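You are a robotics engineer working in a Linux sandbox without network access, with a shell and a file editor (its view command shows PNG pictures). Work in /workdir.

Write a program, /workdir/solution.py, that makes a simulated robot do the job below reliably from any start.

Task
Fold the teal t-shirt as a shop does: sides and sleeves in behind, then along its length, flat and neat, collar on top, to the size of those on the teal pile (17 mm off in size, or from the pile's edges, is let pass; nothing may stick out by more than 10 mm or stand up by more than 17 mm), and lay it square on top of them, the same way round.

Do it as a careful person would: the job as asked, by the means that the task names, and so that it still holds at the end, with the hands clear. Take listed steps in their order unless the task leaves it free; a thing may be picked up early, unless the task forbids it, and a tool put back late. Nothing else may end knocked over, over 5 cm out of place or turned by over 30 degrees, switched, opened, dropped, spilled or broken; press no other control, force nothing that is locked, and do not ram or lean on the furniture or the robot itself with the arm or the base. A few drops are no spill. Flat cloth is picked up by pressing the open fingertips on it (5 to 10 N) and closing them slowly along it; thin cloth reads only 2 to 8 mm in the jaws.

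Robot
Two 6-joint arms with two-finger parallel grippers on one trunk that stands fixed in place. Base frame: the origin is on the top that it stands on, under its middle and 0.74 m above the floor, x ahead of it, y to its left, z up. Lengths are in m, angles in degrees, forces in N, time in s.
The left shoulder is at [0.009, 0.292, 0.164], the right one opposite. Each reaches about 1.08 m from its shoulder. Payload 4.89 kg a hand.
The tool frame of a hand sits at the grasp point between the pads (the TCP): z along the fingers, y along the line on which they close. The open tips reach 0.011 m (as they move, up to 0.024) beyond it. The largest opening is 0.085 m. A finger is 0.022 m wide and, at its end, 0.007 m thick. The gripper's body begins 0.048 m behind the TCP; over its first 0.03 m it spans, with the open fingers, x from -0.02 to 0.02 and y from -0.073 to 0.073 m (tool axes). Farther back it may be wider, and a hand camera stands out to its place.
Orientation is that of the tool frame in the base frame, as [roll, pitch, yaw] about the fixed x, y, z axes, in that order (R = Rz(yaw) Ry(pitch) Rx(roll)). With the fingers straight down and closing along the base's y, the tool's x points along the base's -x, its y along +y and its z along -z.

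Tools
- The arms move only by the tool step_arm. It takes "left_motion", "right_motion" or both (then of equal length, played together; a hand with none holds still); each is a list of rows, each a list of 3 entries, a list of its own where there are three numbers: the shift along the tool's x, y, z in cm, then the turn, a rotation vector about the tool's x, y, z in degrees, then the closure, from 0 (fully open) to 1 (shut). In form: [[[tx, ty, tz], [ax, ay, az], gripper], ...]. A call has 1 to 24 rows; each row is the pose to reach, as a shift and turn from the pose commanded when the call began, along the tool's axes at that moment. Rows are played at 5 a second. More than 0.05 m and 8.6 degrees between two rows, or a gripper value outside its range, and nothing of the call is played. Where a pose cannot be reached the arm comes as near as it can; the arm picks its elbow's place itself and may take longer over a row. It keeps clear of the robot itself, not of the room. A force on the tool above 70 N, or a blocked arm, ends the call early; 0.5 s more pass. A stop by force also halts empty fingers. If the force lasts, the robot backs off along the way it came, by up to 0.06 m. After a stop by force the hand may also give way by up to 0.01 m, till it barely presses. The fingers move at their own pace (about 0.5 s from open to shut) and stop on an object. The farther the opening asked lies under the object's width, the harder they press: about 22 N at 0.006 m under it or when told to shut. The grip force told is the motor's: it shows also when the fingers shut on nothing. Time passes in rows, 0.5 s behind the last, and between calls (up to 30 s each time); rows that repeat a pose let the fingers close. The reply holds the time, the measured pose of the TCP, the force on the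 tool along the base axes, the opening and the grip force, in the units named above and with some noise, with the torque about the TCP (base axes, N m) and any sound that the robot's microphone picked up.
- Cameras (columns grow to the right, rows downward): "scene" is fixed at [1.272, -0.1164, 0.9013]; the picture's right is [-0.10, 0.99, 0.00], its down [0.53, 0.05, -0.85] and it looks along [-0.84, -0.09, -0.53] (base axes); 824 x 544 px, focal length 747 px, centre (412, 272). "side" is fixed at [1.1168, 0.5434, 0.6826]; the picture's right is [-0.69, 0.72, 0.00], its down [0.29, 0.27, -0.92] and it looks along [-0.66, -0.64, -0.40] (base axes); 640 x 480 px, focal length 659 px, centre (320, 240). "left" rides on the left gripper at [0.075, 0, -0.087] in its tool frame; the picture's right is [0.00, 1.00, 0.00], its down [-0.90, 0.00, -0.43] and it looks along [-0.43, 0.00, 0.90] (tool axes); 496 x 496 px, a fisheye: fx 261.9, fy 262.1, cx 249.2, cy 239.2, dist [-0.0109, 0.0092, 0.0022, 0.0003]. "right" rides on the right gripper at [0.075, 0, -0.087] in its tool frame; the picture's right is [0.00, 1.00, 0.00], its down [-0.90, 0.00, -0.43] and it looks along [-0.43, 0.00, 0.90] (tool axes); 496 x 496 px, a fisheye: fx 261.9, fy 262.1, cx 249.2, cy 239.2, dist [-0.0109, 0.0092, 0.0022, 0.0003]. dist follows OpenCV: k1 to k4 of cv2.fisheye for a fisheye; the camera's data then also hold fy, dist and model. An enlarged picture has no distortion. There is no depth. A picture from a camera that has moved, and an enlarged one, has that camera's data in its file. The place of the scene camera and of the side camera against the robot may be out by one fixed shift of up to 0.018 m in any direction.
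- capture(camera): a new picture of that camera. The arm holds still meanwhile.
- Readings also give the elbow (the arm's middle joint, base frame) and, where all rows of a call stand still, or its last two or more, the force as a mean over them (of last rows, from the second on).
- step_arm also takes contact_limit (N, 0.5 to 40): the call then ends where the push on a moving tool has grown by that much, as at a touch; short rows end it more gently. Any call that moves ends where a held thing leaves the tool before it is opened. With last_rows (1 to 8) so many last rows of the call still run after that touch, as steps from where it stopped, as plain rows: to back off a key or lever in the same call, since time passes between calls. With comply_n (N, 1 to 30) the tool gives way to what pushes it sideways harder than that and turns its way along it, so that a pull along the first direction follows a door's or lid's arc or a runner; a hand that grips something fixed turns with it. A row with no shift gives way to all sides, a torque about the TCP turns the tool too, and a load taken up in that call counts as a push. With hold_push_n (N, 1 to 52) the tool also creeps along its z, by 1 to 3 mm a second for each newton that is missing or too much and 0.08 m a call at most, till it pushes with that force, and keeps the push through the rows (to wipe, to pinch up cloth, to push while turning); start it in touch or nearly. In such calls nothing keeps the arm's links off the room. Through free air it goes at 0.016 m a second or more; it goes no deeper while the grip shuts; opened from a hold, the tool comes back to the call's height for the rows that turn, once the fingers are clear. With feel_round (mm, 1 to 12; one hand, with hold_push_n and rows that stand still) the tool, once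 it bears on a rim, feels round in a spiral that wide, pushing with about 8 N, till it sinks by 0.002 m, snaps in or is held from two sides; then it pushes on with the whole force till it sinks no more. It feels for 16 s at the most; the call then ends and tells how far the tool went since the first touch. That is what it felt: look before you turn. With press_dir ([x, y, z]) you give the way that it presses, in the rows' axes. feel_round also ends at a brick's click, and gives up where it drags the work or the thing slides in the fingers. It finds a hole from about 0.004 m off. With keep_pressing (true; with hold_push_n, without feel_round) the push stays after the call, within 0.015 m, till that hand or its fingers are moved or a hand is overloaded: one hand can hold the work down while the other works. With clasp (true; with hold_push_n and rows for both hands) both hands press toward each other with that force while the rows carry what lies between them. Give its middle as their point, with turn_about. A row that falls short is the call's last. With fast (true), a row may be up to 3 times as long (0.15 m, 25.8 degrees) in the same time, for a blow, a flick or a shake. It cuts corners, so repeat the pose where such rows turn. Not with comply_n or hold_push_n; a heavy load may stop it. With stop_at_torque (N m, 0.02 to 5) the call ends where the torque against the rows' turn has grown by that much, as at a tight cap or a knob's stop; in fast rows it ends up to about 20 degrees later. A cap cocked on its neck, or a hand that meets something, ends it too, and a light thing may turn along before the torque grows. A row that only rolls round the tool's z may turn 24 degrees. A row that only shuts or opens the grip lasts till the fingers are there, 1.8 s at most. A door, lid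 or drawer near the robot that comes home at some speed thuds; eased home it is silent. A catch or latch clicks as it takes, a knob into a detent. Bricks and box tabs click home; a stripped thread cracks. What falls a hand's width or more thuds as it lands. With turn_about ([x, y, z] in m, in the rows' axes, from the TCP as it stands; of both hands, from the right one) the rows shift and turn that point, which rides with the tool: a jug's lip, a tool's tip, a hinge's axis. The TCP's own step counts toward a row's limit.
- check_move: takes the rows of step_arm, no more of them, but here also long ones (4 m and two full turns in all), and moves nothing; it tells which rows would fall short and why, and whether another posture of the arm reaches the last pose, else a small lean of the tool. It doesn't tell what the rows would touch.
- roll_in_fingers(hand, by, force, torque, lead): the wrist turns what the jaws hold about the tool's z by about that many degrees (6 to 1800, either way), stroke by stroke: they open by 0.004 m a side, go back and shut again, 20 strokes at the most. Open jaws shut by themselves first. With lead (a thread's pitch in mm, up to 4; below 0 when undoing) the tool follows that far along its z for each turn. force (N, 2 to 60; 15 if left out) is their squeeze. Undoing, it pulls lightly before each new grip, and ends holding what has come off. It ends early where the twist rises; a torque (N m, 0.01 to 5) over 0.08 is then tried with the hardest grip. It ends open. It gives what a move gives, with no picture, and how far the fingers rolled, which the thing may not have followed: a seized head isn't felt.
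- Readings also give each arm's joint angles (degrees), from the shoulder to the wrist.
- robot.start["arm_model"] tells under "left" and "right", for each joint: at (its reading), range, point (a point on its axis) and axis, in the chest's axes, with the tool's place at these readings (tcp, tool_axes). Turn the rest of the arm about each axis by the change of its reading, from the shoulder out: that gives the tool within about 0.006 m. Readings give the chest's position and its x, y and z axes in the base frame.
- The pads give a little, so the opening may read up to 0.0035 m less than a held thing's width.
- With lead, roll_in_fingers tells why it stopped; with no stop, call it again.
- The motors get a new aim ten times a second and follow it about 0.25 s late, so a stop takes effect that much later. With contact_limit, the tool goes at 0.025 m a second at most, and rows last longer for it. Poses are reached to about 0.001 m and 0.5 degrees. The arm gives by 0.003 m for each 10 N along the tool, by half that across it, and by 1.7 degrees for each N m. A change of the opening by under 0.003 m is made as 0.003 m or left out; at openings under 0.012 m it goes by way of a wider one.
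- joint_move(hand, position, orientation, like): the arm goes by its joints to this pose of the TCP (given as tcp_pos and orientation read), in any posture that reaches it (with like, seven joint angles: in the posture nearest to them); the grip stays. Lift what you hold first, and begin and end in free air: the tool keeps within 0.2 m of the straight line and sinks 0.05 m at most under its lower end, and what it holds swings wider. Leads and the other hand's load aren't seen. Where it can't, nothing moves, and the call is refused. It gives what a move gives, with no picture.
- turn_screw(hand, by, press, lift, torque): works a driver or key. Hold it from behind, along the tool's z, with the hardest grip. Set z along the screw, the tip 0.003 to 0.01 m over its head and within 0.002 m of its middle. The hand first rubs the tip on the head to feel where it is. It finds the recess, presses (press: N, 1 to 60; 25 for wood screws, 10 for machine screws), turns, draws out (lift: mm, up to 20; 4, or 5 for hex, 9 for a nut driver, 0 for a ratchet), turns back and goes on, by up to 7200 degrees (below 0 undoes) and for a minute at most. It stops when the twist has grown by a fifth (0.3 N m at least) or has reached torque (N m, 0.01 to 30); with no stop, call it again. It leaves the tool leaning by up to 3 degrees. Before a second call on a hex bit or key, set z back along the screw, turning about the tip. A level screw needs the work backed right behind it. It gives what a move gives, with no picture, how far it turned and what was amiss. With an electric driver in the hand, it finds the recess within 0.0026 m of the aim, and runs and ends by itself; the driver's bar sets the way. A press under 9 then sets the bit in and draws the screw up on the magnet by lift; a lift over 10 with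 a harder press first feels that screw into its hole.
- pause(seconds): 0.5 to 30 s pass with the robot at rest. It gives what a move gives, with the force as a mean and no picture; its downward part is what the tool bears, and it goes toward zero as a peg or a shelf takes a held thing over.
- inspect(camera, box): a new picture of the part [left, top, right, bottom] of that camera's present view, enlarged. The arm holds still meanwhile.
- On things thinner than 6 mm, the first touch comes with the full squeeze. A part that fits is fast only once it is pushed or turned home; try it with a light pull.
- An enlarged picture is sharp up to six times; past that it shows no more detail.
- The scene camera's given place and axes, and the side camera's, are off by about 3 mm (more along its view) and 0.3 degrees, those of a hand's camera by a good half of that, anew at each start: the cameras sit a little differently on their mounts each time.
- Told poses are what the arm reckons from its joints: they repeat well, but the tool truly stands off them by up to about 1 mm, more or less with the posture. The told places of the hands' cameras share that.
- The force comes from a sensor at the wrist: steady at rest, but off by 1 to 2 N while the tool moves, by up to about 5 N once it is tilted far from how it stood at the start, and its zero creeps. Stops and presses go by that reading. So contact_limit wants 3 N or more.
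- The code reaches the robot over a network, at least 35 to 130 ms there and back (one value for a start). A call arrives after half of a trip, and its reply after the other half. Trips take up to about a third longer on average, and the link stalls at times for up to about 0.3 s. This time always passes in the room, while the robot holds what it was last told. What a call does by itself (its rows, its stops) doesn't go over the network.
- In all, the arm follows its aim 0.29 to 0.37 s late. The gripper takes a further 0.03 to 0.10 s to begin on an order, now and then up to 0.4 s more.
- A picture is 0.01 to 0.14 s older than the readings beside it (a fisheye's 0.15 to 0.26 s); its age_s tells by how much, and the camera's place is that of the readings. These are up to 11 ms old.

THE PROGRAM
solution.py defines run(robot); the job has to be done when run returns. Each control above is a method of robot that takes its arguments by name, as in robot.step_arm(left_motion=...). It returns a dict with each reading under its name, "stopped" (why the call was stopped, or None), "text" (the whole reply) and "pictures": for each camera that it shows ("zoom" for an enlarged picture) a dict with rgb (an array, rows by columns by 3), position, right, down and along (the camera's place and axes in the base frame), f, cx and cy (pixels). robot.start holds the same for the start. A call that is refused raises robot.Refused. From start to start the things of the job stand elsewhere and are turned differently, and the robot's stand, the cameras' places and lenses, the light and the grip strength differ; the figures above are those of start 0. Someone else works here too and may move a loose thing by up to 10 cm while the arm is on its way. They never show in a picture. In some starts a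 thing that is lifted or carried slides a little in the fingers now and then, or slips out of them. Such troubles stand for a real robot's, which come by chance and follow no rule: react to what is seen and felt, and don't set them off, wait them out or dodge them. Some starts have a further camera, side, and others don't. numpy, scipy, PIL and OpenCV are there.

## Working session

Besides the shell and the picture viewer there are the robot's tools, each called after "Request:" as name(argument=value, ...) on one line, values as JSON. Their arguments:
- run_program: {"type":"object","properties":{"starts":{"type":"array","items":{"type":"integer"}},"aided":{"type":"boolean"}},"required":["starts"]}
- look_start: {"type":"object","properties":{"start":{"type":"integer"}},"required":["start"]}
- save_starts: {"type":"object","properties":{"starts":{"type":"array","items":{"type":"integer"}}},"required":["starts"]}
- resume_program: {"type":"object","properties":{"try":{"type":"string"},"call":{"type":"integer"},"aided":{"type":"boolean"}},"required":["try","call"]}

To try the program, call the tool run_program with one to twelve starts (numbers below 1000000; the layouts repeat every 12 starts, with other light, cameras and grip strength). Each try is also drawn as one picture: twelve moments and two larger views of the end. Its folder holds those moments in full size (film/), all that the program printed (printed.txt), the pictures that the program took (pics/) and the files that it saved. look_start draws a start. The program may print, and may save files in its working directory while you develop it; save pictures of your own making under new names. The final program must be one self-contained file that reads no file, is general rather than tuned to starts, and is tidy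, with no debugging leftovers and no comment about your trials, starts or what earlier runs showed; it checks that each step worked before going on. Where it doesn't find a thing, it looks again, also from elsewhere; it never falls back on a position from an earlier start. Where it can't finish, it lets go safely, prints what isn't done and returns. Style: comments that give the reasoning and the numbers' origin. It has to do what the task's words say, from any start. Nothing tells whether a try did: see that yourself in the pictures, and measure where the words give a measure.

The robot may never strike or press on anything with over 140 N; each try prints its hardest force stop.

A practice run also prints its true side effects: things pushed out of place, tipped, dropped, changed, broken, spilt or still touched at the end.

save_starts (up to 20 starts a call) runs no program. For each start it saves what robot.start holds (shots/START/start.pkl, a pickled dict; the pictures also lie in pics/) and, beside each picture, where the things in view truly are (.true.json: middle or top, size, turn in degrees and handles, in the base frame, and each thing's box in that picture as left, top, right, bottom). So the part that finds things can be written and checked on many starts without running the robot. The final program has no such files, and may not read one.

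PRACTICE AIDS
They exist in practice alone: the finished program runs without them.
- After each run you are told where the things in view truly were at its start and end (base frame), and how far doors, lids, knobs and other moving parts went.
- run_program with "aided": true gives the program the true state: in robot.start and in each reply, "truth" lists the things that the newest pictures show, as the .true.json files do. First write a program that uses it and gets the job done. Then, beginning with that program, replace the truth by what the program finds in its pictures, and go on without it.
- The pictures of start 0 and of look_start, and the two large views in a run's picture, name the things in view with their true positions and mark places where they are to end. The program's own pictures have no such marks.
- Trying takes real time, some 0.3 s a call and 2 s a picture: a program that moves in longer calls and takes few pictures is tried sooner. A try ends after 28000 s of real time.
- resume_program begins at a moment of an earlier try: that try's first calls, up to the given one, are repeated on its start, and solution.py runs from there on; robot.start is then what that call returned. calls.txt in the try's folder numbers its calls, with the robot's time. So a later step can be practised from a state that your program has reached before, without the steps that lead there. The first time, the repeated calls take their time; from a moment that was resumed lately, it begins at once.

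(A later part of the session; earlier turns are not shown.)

View /workdir/tmp/a.png

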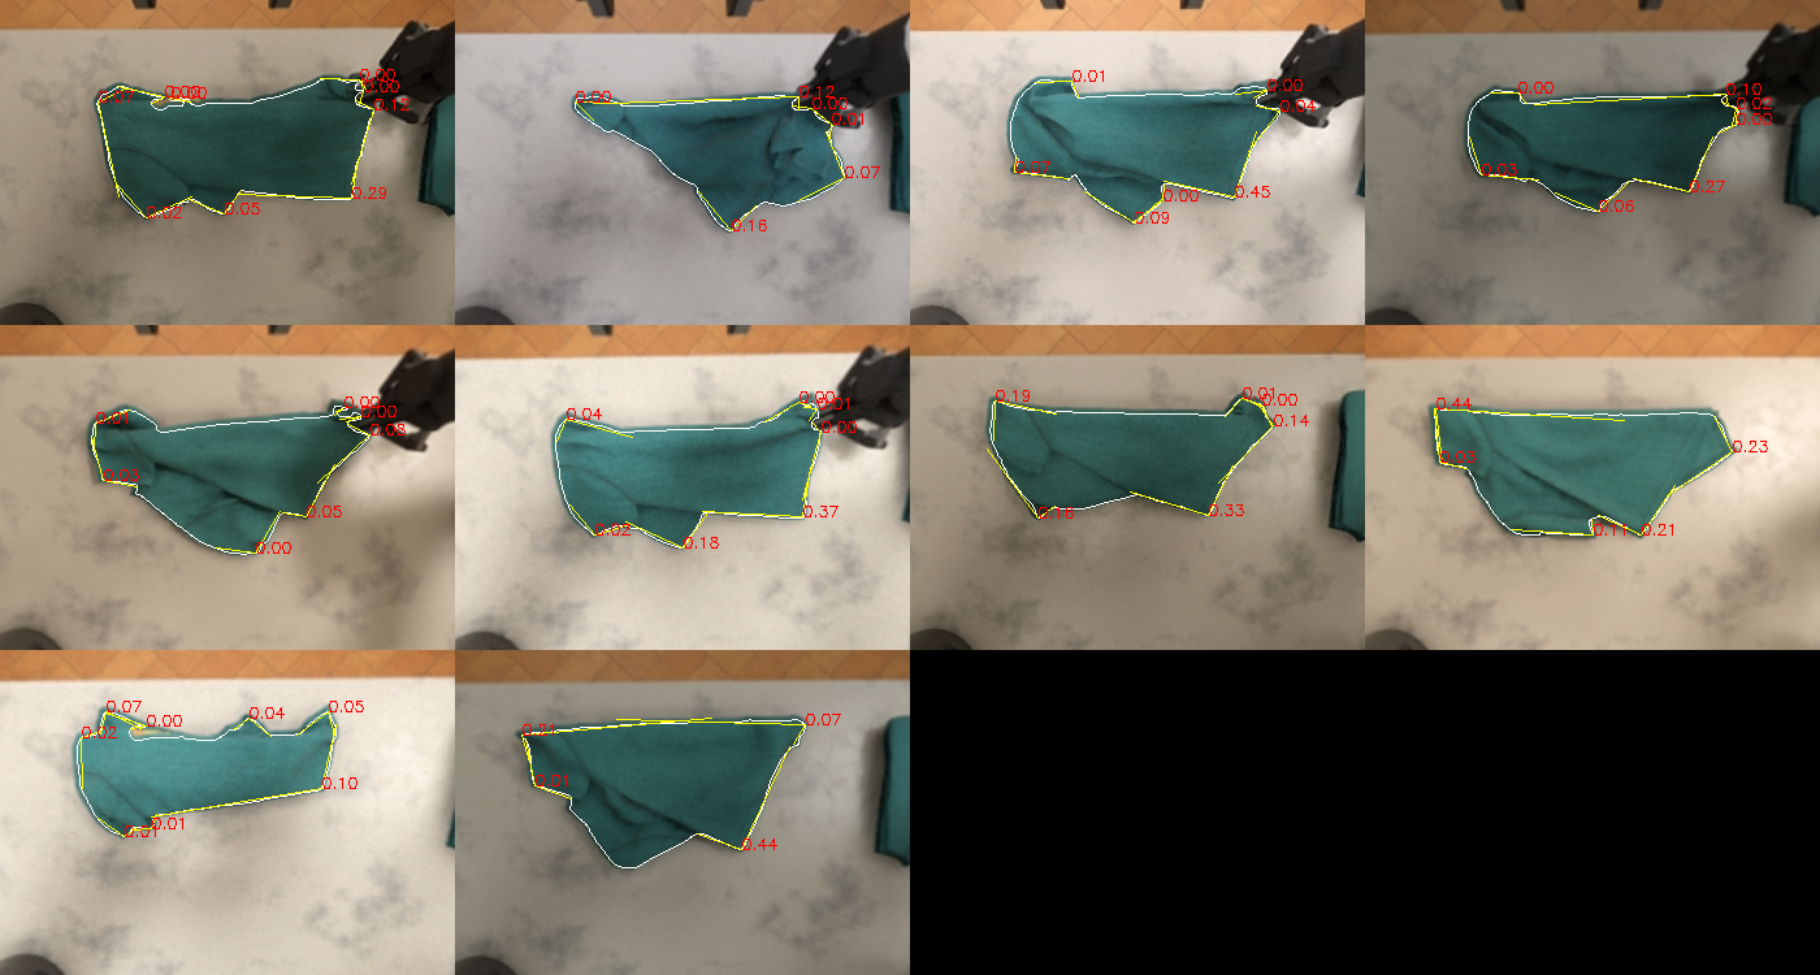

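```bash
cd /workdir; ls; ls runs | tail -30; cat dev/base.py; cat dev/vis.py; cat dev/e5.py
```

```text
dev
pics
runs
shots
solution.py
start0
tmp
004_start0
004_start1
004_start2
004_start8
005_start0
005_start1
005_start11
005_start12
005_start13
005_start2
005_start3
005_start8
006_start0
006_start1
006_start11
006_start12
006_start2
006_start8
008_start0
008_start1
008_start11
008_start12
008_start13
008_start14
008_start2
008_start3
008_start4
008_start5
008_start7
008_start8
import numpy as np, cv2, time, pickle
from scipy.spatial.transform import Rotation as Rot
def log(*a):
    with open('log.txt','a') as f: f.write(' '.join(str(np.round(x,3).tolist()) if isinstance(x,(np.ndarray,float)) else str(x) for x in a)+'\n')
HANDS=('left','right'); SIDE={'left':1,'right':-1}; OTHER={'left':'right','right':'left'}
TIP=0.024
def unit(v): v=np.asarray(v,float); return v/max(np.linalg.norm(v),1e-9)
def pose(p,yaw,lean=(0,0),w=0.0): return np.array([p[0],p[1],p[2],yaw,lean[0],lean[1],w],float)
def axes(q):
    c,s=np.cos(np.radians(q[3])),np.sin(np.radians(q[3]))
    R=np.array([[-c,-s,0],[-s,c,0],[0,0,-1.]])
    return cv2.Rodrigues(np.radians([q[5],-q[4],0.]))[0]@R
def tcp(q): R=axes(q); return q[:3]-TIP*R[:,2],R
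def posture(h,q):
    p,R=tcp(q); M=np.array([1,SIDE[h],1.]); p=p*M; z=R[:,2]*M; x=R[:,0]*M
    B=np.array([0.06,0.42,0.164]); C=p-0.242*z
    r=np.hypot(*(C-B)[:2])
    if r<0.15: return None
    phi=np.arctan2(C[1]-B[1],C[0]-B[0])+np.arcsin(0.1335/r)
    u=np.array([np.cos(phi),np.sin(phi),0]); n=np.array([-u[1],u[0],0]); up=np.array([0,0,1.])
    a=np.array([-z[2]*n[1],z[2]*n[0],z[0]*n[1]-z[1]*n[0]]); sa=np.linalg.norm(a)
    if sa<0.2: return None
    a/=sa; W=C-0.1*a
    du,dz=(W-B)@u,W[2]-B[2]; d=np.hypot(du,dz)
    c=(d*d-0.425**2-0.392**2)/(2*0.425*0.392)
    if abs(c)>1: return None
    q3=np.arccos(c); q2=np.arctan2(du,dz)-np.arctan2(0.392*np.sin(q3),0.425+0.392*np.cos(q3))
    E=B+0.425*(u*np.sin(q2)+up*np.cos(q2))
    return dict(E=E*M,W=W*M,C=C*M,n=n*M,a=a*M,B=B*M,bend=np.degrees(q3),head=SIDE[h]*np.degrees(phi),back=min(E[0]+0.05*n[0],E[0]-0.2*n[0]))
def eased(h,q):
    """lean the hand as little as needed for elbow and reach"""
    out=unit(q[:2]-[0.06,0.42*SIDE[h]]); far=np.linalg.norm(q[:2]-[0.06,0.42*SIDE[h]])>0.5 or q[2]>0.6
    for t in np.arange(0,60,1.0):
        r=q.copy(); r[4:6]+=out*t*(1 if far else -1); L=posture(h,r)
        if L and L['back']>-0.135 and 22<L['bend']<160: return r
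    return q
class Bot:
    def __init__(s,robot):
        s.r=robot; s.last=robot.start; s.cmd={}; s.q={}
        for h in HANDS: s.sync(h,min(0.085,s.last[h+'_gripper_width']) if s.last[h+'_gripper_width']>0.02 else 0)
    def sync(s,h,w=None):
        p=np.array(s.last[h+'_tcp_pos'],float); R=Rot.from_euler('xyz',s.last[h+'_orientation'],degrees=True).as_matrix()
        s.cmd[h]=(p,R); z=R[:,2]; lean=unit(z[:2])*np.degrees(np.arccos(np.clip(-z[2],-1,1)))
        x=cv2.Rodrigues(np.radians([-lean[1],lean[0],0.]))[0]@R[:,0]; yaw=np.degrees(np.arctan2(-x[1],-x[0]))
        J=s.last[h+'_joint angles']; ref=SIDE[h]*(J[6]-J[0]); yaw=(yaw-ref+180)%360-180+ref
        s.q[h]=pose(p+TIP*z,yaw,lean,s.q[h][6] if w is None else w)
    def pos(s,h): return s.q[h][:3].copy()
    def move(s,step=0.047,kw={},**ways):
        """ways: hand -> pose or list of poses; the hands pass their waypoints together"""
        ways={h:np.atleast_2d(np.array(v,float)) for h,v in ways.items()}; n=max(map(len,ways.values()))
        ways={h:np.vstack([s.q[h],v]+[v[-1]]*(n-len(v))) for h,v in ways.items()}
        rows={h:[] for h in ways}; prev=dict(s.cmd); fast=kw.get('fast')
        for i in range(n):
            k=max(1,max(int(np.ceil(max(np.linalg.norm(v[i+1,:3]-v[i,:3])/step,np.linalg.norm(v[i+1,3:6]-v[i,3:6])/(25 if fast else 8.4))-1e-6)) for v in ways.values()))
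            for j in range(1,k+1):
                Q={h:v[i]+(v[i+1]-v[i])*j/k for h,v in ways.items()}
                T={h:tcp(eased(h,q)) for h,q in Q.items()}
                rv={h:Rot.from_matrix(prev[h][1].T@T[h][1]).as_rotvec() for h in T}
                m=max(1,int(np.ceil(max(max(np.linalg.norm(T[h][0]-prev[h][0])/0.0497,np.degrees(np.linalg.norm(rv[h]))/8.55) for h in T)/(3 if fast else 1))))
                for h in T:
                    rows[h]+=[(prev[h][0]+(T[h][0]-prev[h][0])*t,prev[h][1]@Rot.from_rotvec(rv[h]*t).as_matrix(),Q[h][6]) for t in np.arange(1,m+1)/m]
                prev.update(T)
        N=len(next(iter(rows.values())))
        for i in range(0,N,24):
            a={}
            for h,path in rows.items():
                p0,R0=s.cmd[h]; part=path[i:i+24]
                a[h+'_motion']=[[(100*R0.T@(p-p0)).tolist(),Rot.from_matrix(R0.T@R).as_rotvec(degrees=True).tolist(),float(np.clip(1-w/0.085,0,1))] for p,R,w in part]
                s.cmd[h]=part[-1][:2]; s.q[h][6]=part[-1][2]
            t=time.time(); L=s.last=s.r.step_arm(**a,**kw)
            err=max(np.linalg.norm(s.cmd[h][0]-L[h+'_tcp_pos']) for h in rows)
            log('step',len(part),'real %.1f'%(time.time()-t),'clock',L['clock'],L['stopped'],'err %.3f'%err,*[(h[0],L[h+'_tcp_pos'],L[h+'_contact_force'],L[h+'_gripper_width']) for h in rows])
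            if err>0.012: log('TEXT',L['text'].replace('\n',' | '))
            if L['stopped'] or 'hold_push_n' in kw:
                for h in rows: s.sync(h)
                return not L['stopped']
        for h,v in ways.items(): s.q[h]=v[-1].copy()
        return True
    def at(s,h,p=None,yaw=None,lean=None,w=None,dz=0):
        q=s.q[h].copy()
        if p is not None: q[:len(p)]=p
        if yaw is not None: q[3]=yaw
        if lean is not None: q[4:6]=lean
        if w is not None: q[6]=w
        q[2]+=dz
        return q
    def cap(s,c,box=None):
        r=s.r.capture(camera=c) if box is None else s.r.inspect(camera=c,box=box)
        if 'truth' in r: s.last['truth']=r['truth']
        return next(iter(r['pictures'].values()))
    def truth(s,name='teal t-shirt'):
        for x in s.last.get('truth') or []:
            if x['name']==name: return x
    def tt(s,label=''):
        t=s.truth(); log('TRUTH',label,t and [t.get(k) for k in('own_corners','neck','top_z','lies_open')]); return t
def project(pic, P):
    P=np.asarray(P,float)
    d=P-np.asarray(pic['position'])
    x=d@np.asarray(pic['right']); y=d@np.asarray(pic['down']); z=d@np.asarray(pic['along'])
    if pic.get('model')=='fisheye':
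        r=np.hypot(x,y); th=np.arctan2(r,z); k=pic['dist']; t2=th*th
        td=th*(1+t2*(k[0]+t2*(k[1]+t2*(k[2]+t2*k[3]))))
        s=td/np.maximum(r,1e-9)
        u=pic['cx']+pic['f']*x*s; v=pic['cy']+pic['fy']*y*s
        ok=th<1.08
    else:
        zz=np.maximum(z,1e-6)
        u=pic['cx']+pic['f']*x/zz; v=pic['cy']+pic.get('fy',pic['f'])*y/zz; ok=z>0.01
    h,w=pic['rgb'].shape[:2]
    ok=ok&(u>=0)&(u<=w-1)&(v>=0)&(v<=h-1)
    return u,v,ok
RES=0.002; X0,X1,Y0,Y1=-0.05,0.8,-0.8,0.85
GX,GY=np.meshgrid(np.arange(X1,X0,-RES),np.arange(Y1,Y0,-RES),indexing='ij')
def to_xy(rc): rc=np.asarray(rc,float); return np.stack([X1-rc[...,0]*RES,Y1-rc[...,1]*RES],-1)
def to_px(xy): return (int(round((Y1-xy[1])/RES)),int(round((X1-xy[0])/RES)))
def top(pic,z=0.004):
    u,v,ok=project(pic,np.stack([GX,GY,np.full_like(GX,z)],-1))
    im=cv2.remap(pic['rgb'],u.astype(np.float32),v.astype(np.float32),cv2.INTER_LINEAR); im[~ok]=0
    return im
def teal(im):
    f=cv2.GaussianBlur(im.astype(np.float32),(0,0),0.8)+2
    return ((f[...,1]-f[...,0])/(f[...,1]+f[...,0])>0.22)&(f[...,2]<1.25*f[...,1])&(f[...,1]>18)
def blob(im,near):
    m=cv2.morphologyEx(teal(im).astype(np.uint8),cv2.MORPH_OPEN,np.ones((3,3)))
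    n,lab,st,ce=cv2.connectedComponentsWithStats(m)
    best=min((i for i in range(1,n) if st[i,4]>1500),key=lambda i:np.linalg.norm(to_xy(ce[i][::-1])-near[:2]))
    return to_xy(np.argwhere(lab==best))
_N=[0]
def save(im,name,pts=()):
    im=np.ascontiguousarray(im[:,:,::-1])
    for p in pts: cv2.circle(im,to_px(p),2,(0,0,255),-1)
    _N[0]+=1; cv2.imwrite('v%02d_%s.png'%(_N[0],name),im[100:400,150:600])
def short(w):
    """how much shorter the fingers are at opening w than shut"""
    return 0.057-np.sqrt(0.057**2-(w/2-0.005)**2)
def pinch(b,grips,w=0.04,force=7,z0=0.002):
    """grips: hand -> (xy,yaw[,lean])"""
    at=lambda h,z,w_: pose(np.r_[grips[h][0][:2],z-short(w_)],grips[h][1],grips[h][2] if len(grips[h])>2 else (0,0),w_)
    b.move(**{h:[at(h,z,w) for z in(0.055,0.015,z0+0.003,z0)] for h in grips})
    Z={h:z0+np.clip((b.last[h+'_contact_force'][2]-force)/3300,-0.003,0.02) for h in grips}
    b.move(**{h:[at(h,Z[h],w),at(h,Z[h],0)] for h in grips})
def yaw_for(v,pref):
    """yaw near pref with the jaws closing along v"""
    yaw=np.degrees(np.arctan2(v[1],v[0]))-90
    return (yaw-pref+90)%180-90+pref
def zoom(b,h,pts,m=0.02):
    pic=b.cap(h); P=np.array([[p[0]+a,p[1]+c,0.005] for p in pts for a in(-m,m) for c in(-m,m)])
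    u,v,_=project(pic,P)
    return b.cap(h,[int(max(0,u.min())),int(max(0,v.min())),int(min(495,u.max())),int(min(495,v.max()))])
def cloth_mask(im,front=0.5):
    f=cv2.GaussianBlur(im.astype(np.float32),(0,0),0.7)+2
    r,g,bl=f[...,0],f[...,1],f[...,2]
    t=((g-r)/(g+r)>0.2)&(bl<1.25*g)&(g>18)
    warm=(r>2.0*bl)&(r>70)&(GX<front)
    return cv2.morphologyEx((t|warm).astype(np.uint8),cv2.MORPH_CLOSE,np.ones((3,3)))
def outline(im,near,front=0.5):
    m=cv2.morphologyEx(cloth_mask(im,front),cv2.MORPH_OPEN,np.ones((2,2)))
    cs=[c[:,0,::-1] for c in cv2.findContours(m,cv2.RETR_EXTERNAL,cv2.CHAIN_APPROX_NONE)[0] if cv2.contourArea(c)>1500]
    C=min((to_xy(c) for c in cs),key=lambda C:np.linalg.norm(C.mean(0)-near[:2]))
    C=sum(np.roll(C,k,0)*w for k,w in((-1,.25),(0,.5),(1,.25)))
    if np.sum(C[:,0]*np.roll(C[:,1],-1)-C[:,1]*np.roll(C[:,0],-1))<0: C=C[::-1]
    s=np.r_[0,np.cumsum(np.linalg.norm(np.diff(np.vstack([C,C[:1]]),axis=0),axis=1))]
    t=np.arange(0,s[-1],0.002)
    return np.stack([np.interp(t,s,np.r_[C[:,k],C[0,k]]) for k in(0,1)],1)
def cross(a,b): return a[...,0]*b[...,1]-a[...,1]*b[...,0]
def corners(C):
    """convex corners: place, inward bisector, angle, straight lengths and directions of the two edges"""
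    n=len(C); a=np.roll(C,10,0)-C; b=np.roll(C,-10,0)-C
    ang=np.degrees(np.arctan2(cross(b,a),(a*b).sum(1)))%360
    out=[]
    for i in range(n):
        if ang[i]>135 or ang[i]>ang[(i+np.arange(-8,9))%n].min(): continue
        L=[];D=[]
        for s in(1,-1):
            P=C[(i+s*np.arange(3,min(150,n//2)))%n]; best=10
            for k in range(10,len(P),3):
                d=unit(P[k]-P[0])
                if np.abs(cross(P[:k]-P[0],d)).max()>0.003+0.025*k*0.002: break
                best=k
            L.append(np.linalg.norm(P[best]-C[i])); D.append(unit(P[min(best,35)]-P[0]))
        out.append(dict(p=C[i],inward=unit(D[0]+D[1]),angle=np.degrees(np.arctan2(cross(D[0],D[1]),D[0]@D[1]))%360,tip=ang[i],L=L,D=D))
    return out
def hem_score(k):
    return min(k['L'][0],0.16)*min(k['L'][1],0.16)/0.16**2*np.exp(-((k['angle']-90)/25)**2-(max(0,k['tip']-100)/20)**2)
def calib(robot,seed):
    b=Bot(robot); rng=np.random.default_rng(seed); out=[]
    b.move(left=pose([0.4,0.3,0.3],0,w=0.0),right=pose([0.4,-0.3,0.3],0,w=0.0))
    t0=time.time()
    while time.time()-t0<520:
        c=np.array([rng.uniform(0.12,0.5),rng.uniform(-0.25,0.3),rng.choice([0.01,0.01,0.1,0.3,0.45])]); a=rng.uniform(-100,100); d=rng.uniform(0.08,0.35)
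        v=np.array([np.sin(np.radians(a)),np.cos(np.radians(a)),0])
        Q={h:pose(c+s*v*d/2,rng.uniform(-130,130)-20*s,rng.normal(0,15,2)) for h,s in SIDE.items()}
        if any(posture(h,q) is None or not 15<posture(h,q)['bend']<162 for h,q in Q.items()): continue
        arg={}
        for h in HANDS:
            p0,R0=b.cmd[h]; rows=[]
            for t in np.linspace(0,1,25)[1:]:
                p,R=tcp(b.q[h]+(Q[h]-b.q[h])*(1-(1-t)**1.6))
                rows.append([(100*R0.T@(p-p0)).tolist(),Rot.from_matrix(R0.T@R).as_rotvec(degrees=True).tolist(),1.0])
            arg[h+'_motion']=rows
        try: r=robot.check_move(**arg)
        except robot.Refused as e: r={'text':'REFUSED '+str(e)}
        out.append(({h:b.q[h] for h in HANDS},Q,r))
    pickle.dump(out,open('calib.pkl','wb'))
def run(robot):
    S=start_no(robot)
    if S in(3,4,5,7): return calib(robot,S)
    b=Bot(robot); log('wall',time.time())
    t=b.tt('start'); c=np.array(t['centre']); k=np.array(t['own_corners'][3])
    b.move(left=pose([k[0],k[1],0.13],-60,w=0.04),right=pose([0.42,-0.45,0.3],0,w=0.04))
    v=unit((c-k)[:2])
    pinch(b,{'left':(k[:2],yaw_for(v,-30))})
    Y=0.1
    def look(h,name,near=np.array([0.32,0.12]),z=True):
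        im=top(b.cap(h)); C=outline(im,near,0.54); t=b.tt(name); save(im,name,t['own_corners']+[t['neck']])
        if z: zoom(b,h,[C.min(0),C.max(0)],0.0)
        return C,np.array(t['own_corners'])
    def inward(C,k):
        i=np.linalg.norm(C-k[:2],axis=1).argmin(); return unit(unit(C[(i+14)%len(C)]-C[i])+unit(C[i-14]-C[i])+0.3*unit(C.mean(0)-C[i]))
    H='left'; clean=False
    for it in range(4):
        O=OTHER[H]; s=SIDE[H]
        b.move(**{H:[pose([0.34,Y-s*0.2,0.5],-60*s),pose([0.35,Y-s*0.02,0.15],-80*s),pose([0.37,Y+s*0.24,0.02],-90*s,(0,-20*s))],O:[pose([0.42,Y-s*0.5,0.3],0,w=0.04)]*2+[pose([0.40,Y-s*0.13,0.3],0,w=0.04)]})
        C,K=look(O,'line')
        d=np.linalg.norm(C-b.pos(H)[:2],axis=1); k=C[d.argmax()]; v=inward(C,k)
        pinch(b,{O:(k+v*0.004,yaw_for(v,30*s))})
        d=np.linalg.norm(b.pos('left')-b.pos('right'))+0.01
        b.move(**{h:[pose([0.27,Y+s*d/2,0.26],-90*s,(-15,-20*s)),pose([0.32,Y+s*d/2,0.08],-90*s,(-15,-20*s)),pose([0.46,Y+s*d/2,0.015],-90*s,(-15,-20*s))] for h,s in SIDE.items()})
        b.move(**{O:[b.at(O,w=0.04),b.at(O,w=0.04,dz=0.08),pose([0.38,Y,0.33],0,w=0.04)],H:b.at(H,lean=(0,-35*s))})
        C,K=look(O,'side')
        j=0 if np.linalg.norm(K[1]-b.pos(H))<np.linalg.norm(K[0]-b.pos(H)) else 1
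        if not clean:
            j=min((0,1),key=lambda j:np.linalg.norm(C-K[j,:2],axis=1).min()+0.1*(K[j,0]>0.42))
        ks=corners(C); near=[k for k in ks if np.linalg.norm(k['p']-K[j,:2])<0.02]
        log('corners',[(np.round(k['p'],3).tolist(),round(hem_score(k),2)) for k in ks],'want',j,bool(near))
        if not near or K[j,0]>0.43:
            if not clean:
                k=max((k for k in ks if k['p'][0]<0.42),key=hem_score,default=None)
                if k:
                    pinch(b,{O:(k['p']+k['inward']*0.008,yaw_for(k['inward'],90*s))})
                    b.move(**{H:[b.at(H,w=0.04),b.at(H,w=0.04,dz=0.15)]}); H=O
            continue
        k=near[0]
        zoom(b,O,[k['p']+k['inward']*0.04],0.07)
        pinch(b,{O:(k['p']+k['inward']*0.008,yaw_for(k['inward'],90*s))})
        if clean: break
        b.move(**{H:[b.at(H,w=0.04),b.at(H,w=0.04,dz=0.15)]}); H=O; clean=True
    d=0.2; x=0.34
    def both(x,z,lean=(-20,-15)): return {h:pose([x,Y+s*d/2,z],-90*s,(lean[0],lean[1]*s)) for h,s in SIDE.items()}
    def way(*ps): return {h:[p[h] for p in ps] for h in HANDS}
    b.move(**both(x,0.48))
    for i in range(12):
        f=np.array(b.last['left_contact_force'])-b.last['right_contact_force']
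        if i==0: f0=f
        log('stretch',d,f-f0,b.truth()['own_corners'])
        if abs((f-f0)[1])>5: break
        d+=0.015
        b.move(**both(x,0.48))
    b.cap('scene'); b.cap('side'); b.tt('hung'); d-=0.012
    if S%2: b.move(**way(both(0.12,0.46,(-35,-15)),both(0.3,0.2,(-35,-15)),both(0.52,0.012,(-35,-10))))
    else:
        b.move(**both(0.5,0.46,(-20,-15)))
        b.move(step=0.14,kw=dict(fast=True),**way(both(0.25,0.46,(-35,-15)),both(0.3,0.25,(-35,-15)),both(0.45,0.06,(-35,-15))))
        b.move(**both(0.52,0.012,(-35,-10)))
    b.move(**{h:[b.at(h,w=0.025),b.at(h,w=0.025)+[0.02,0,0.01,0,0,0,0],b.at(h,w=0.025)+[0.04,0,0.08,0,0,0,0]] for h in HANDS})
    b.move(left=pose([0.36,0.1,0.42],0,w=0.085),right=pose([0.45,-0.45,0.3],0,w=0.085))
    C,K=look('left','end')
    for dx in(-0.1,0.1):
        for dy in(-0.1,0.1): zoom(b,'left',[[0.3+dx,0.1+dy]],0.13)
    log('wall',time.time())
```

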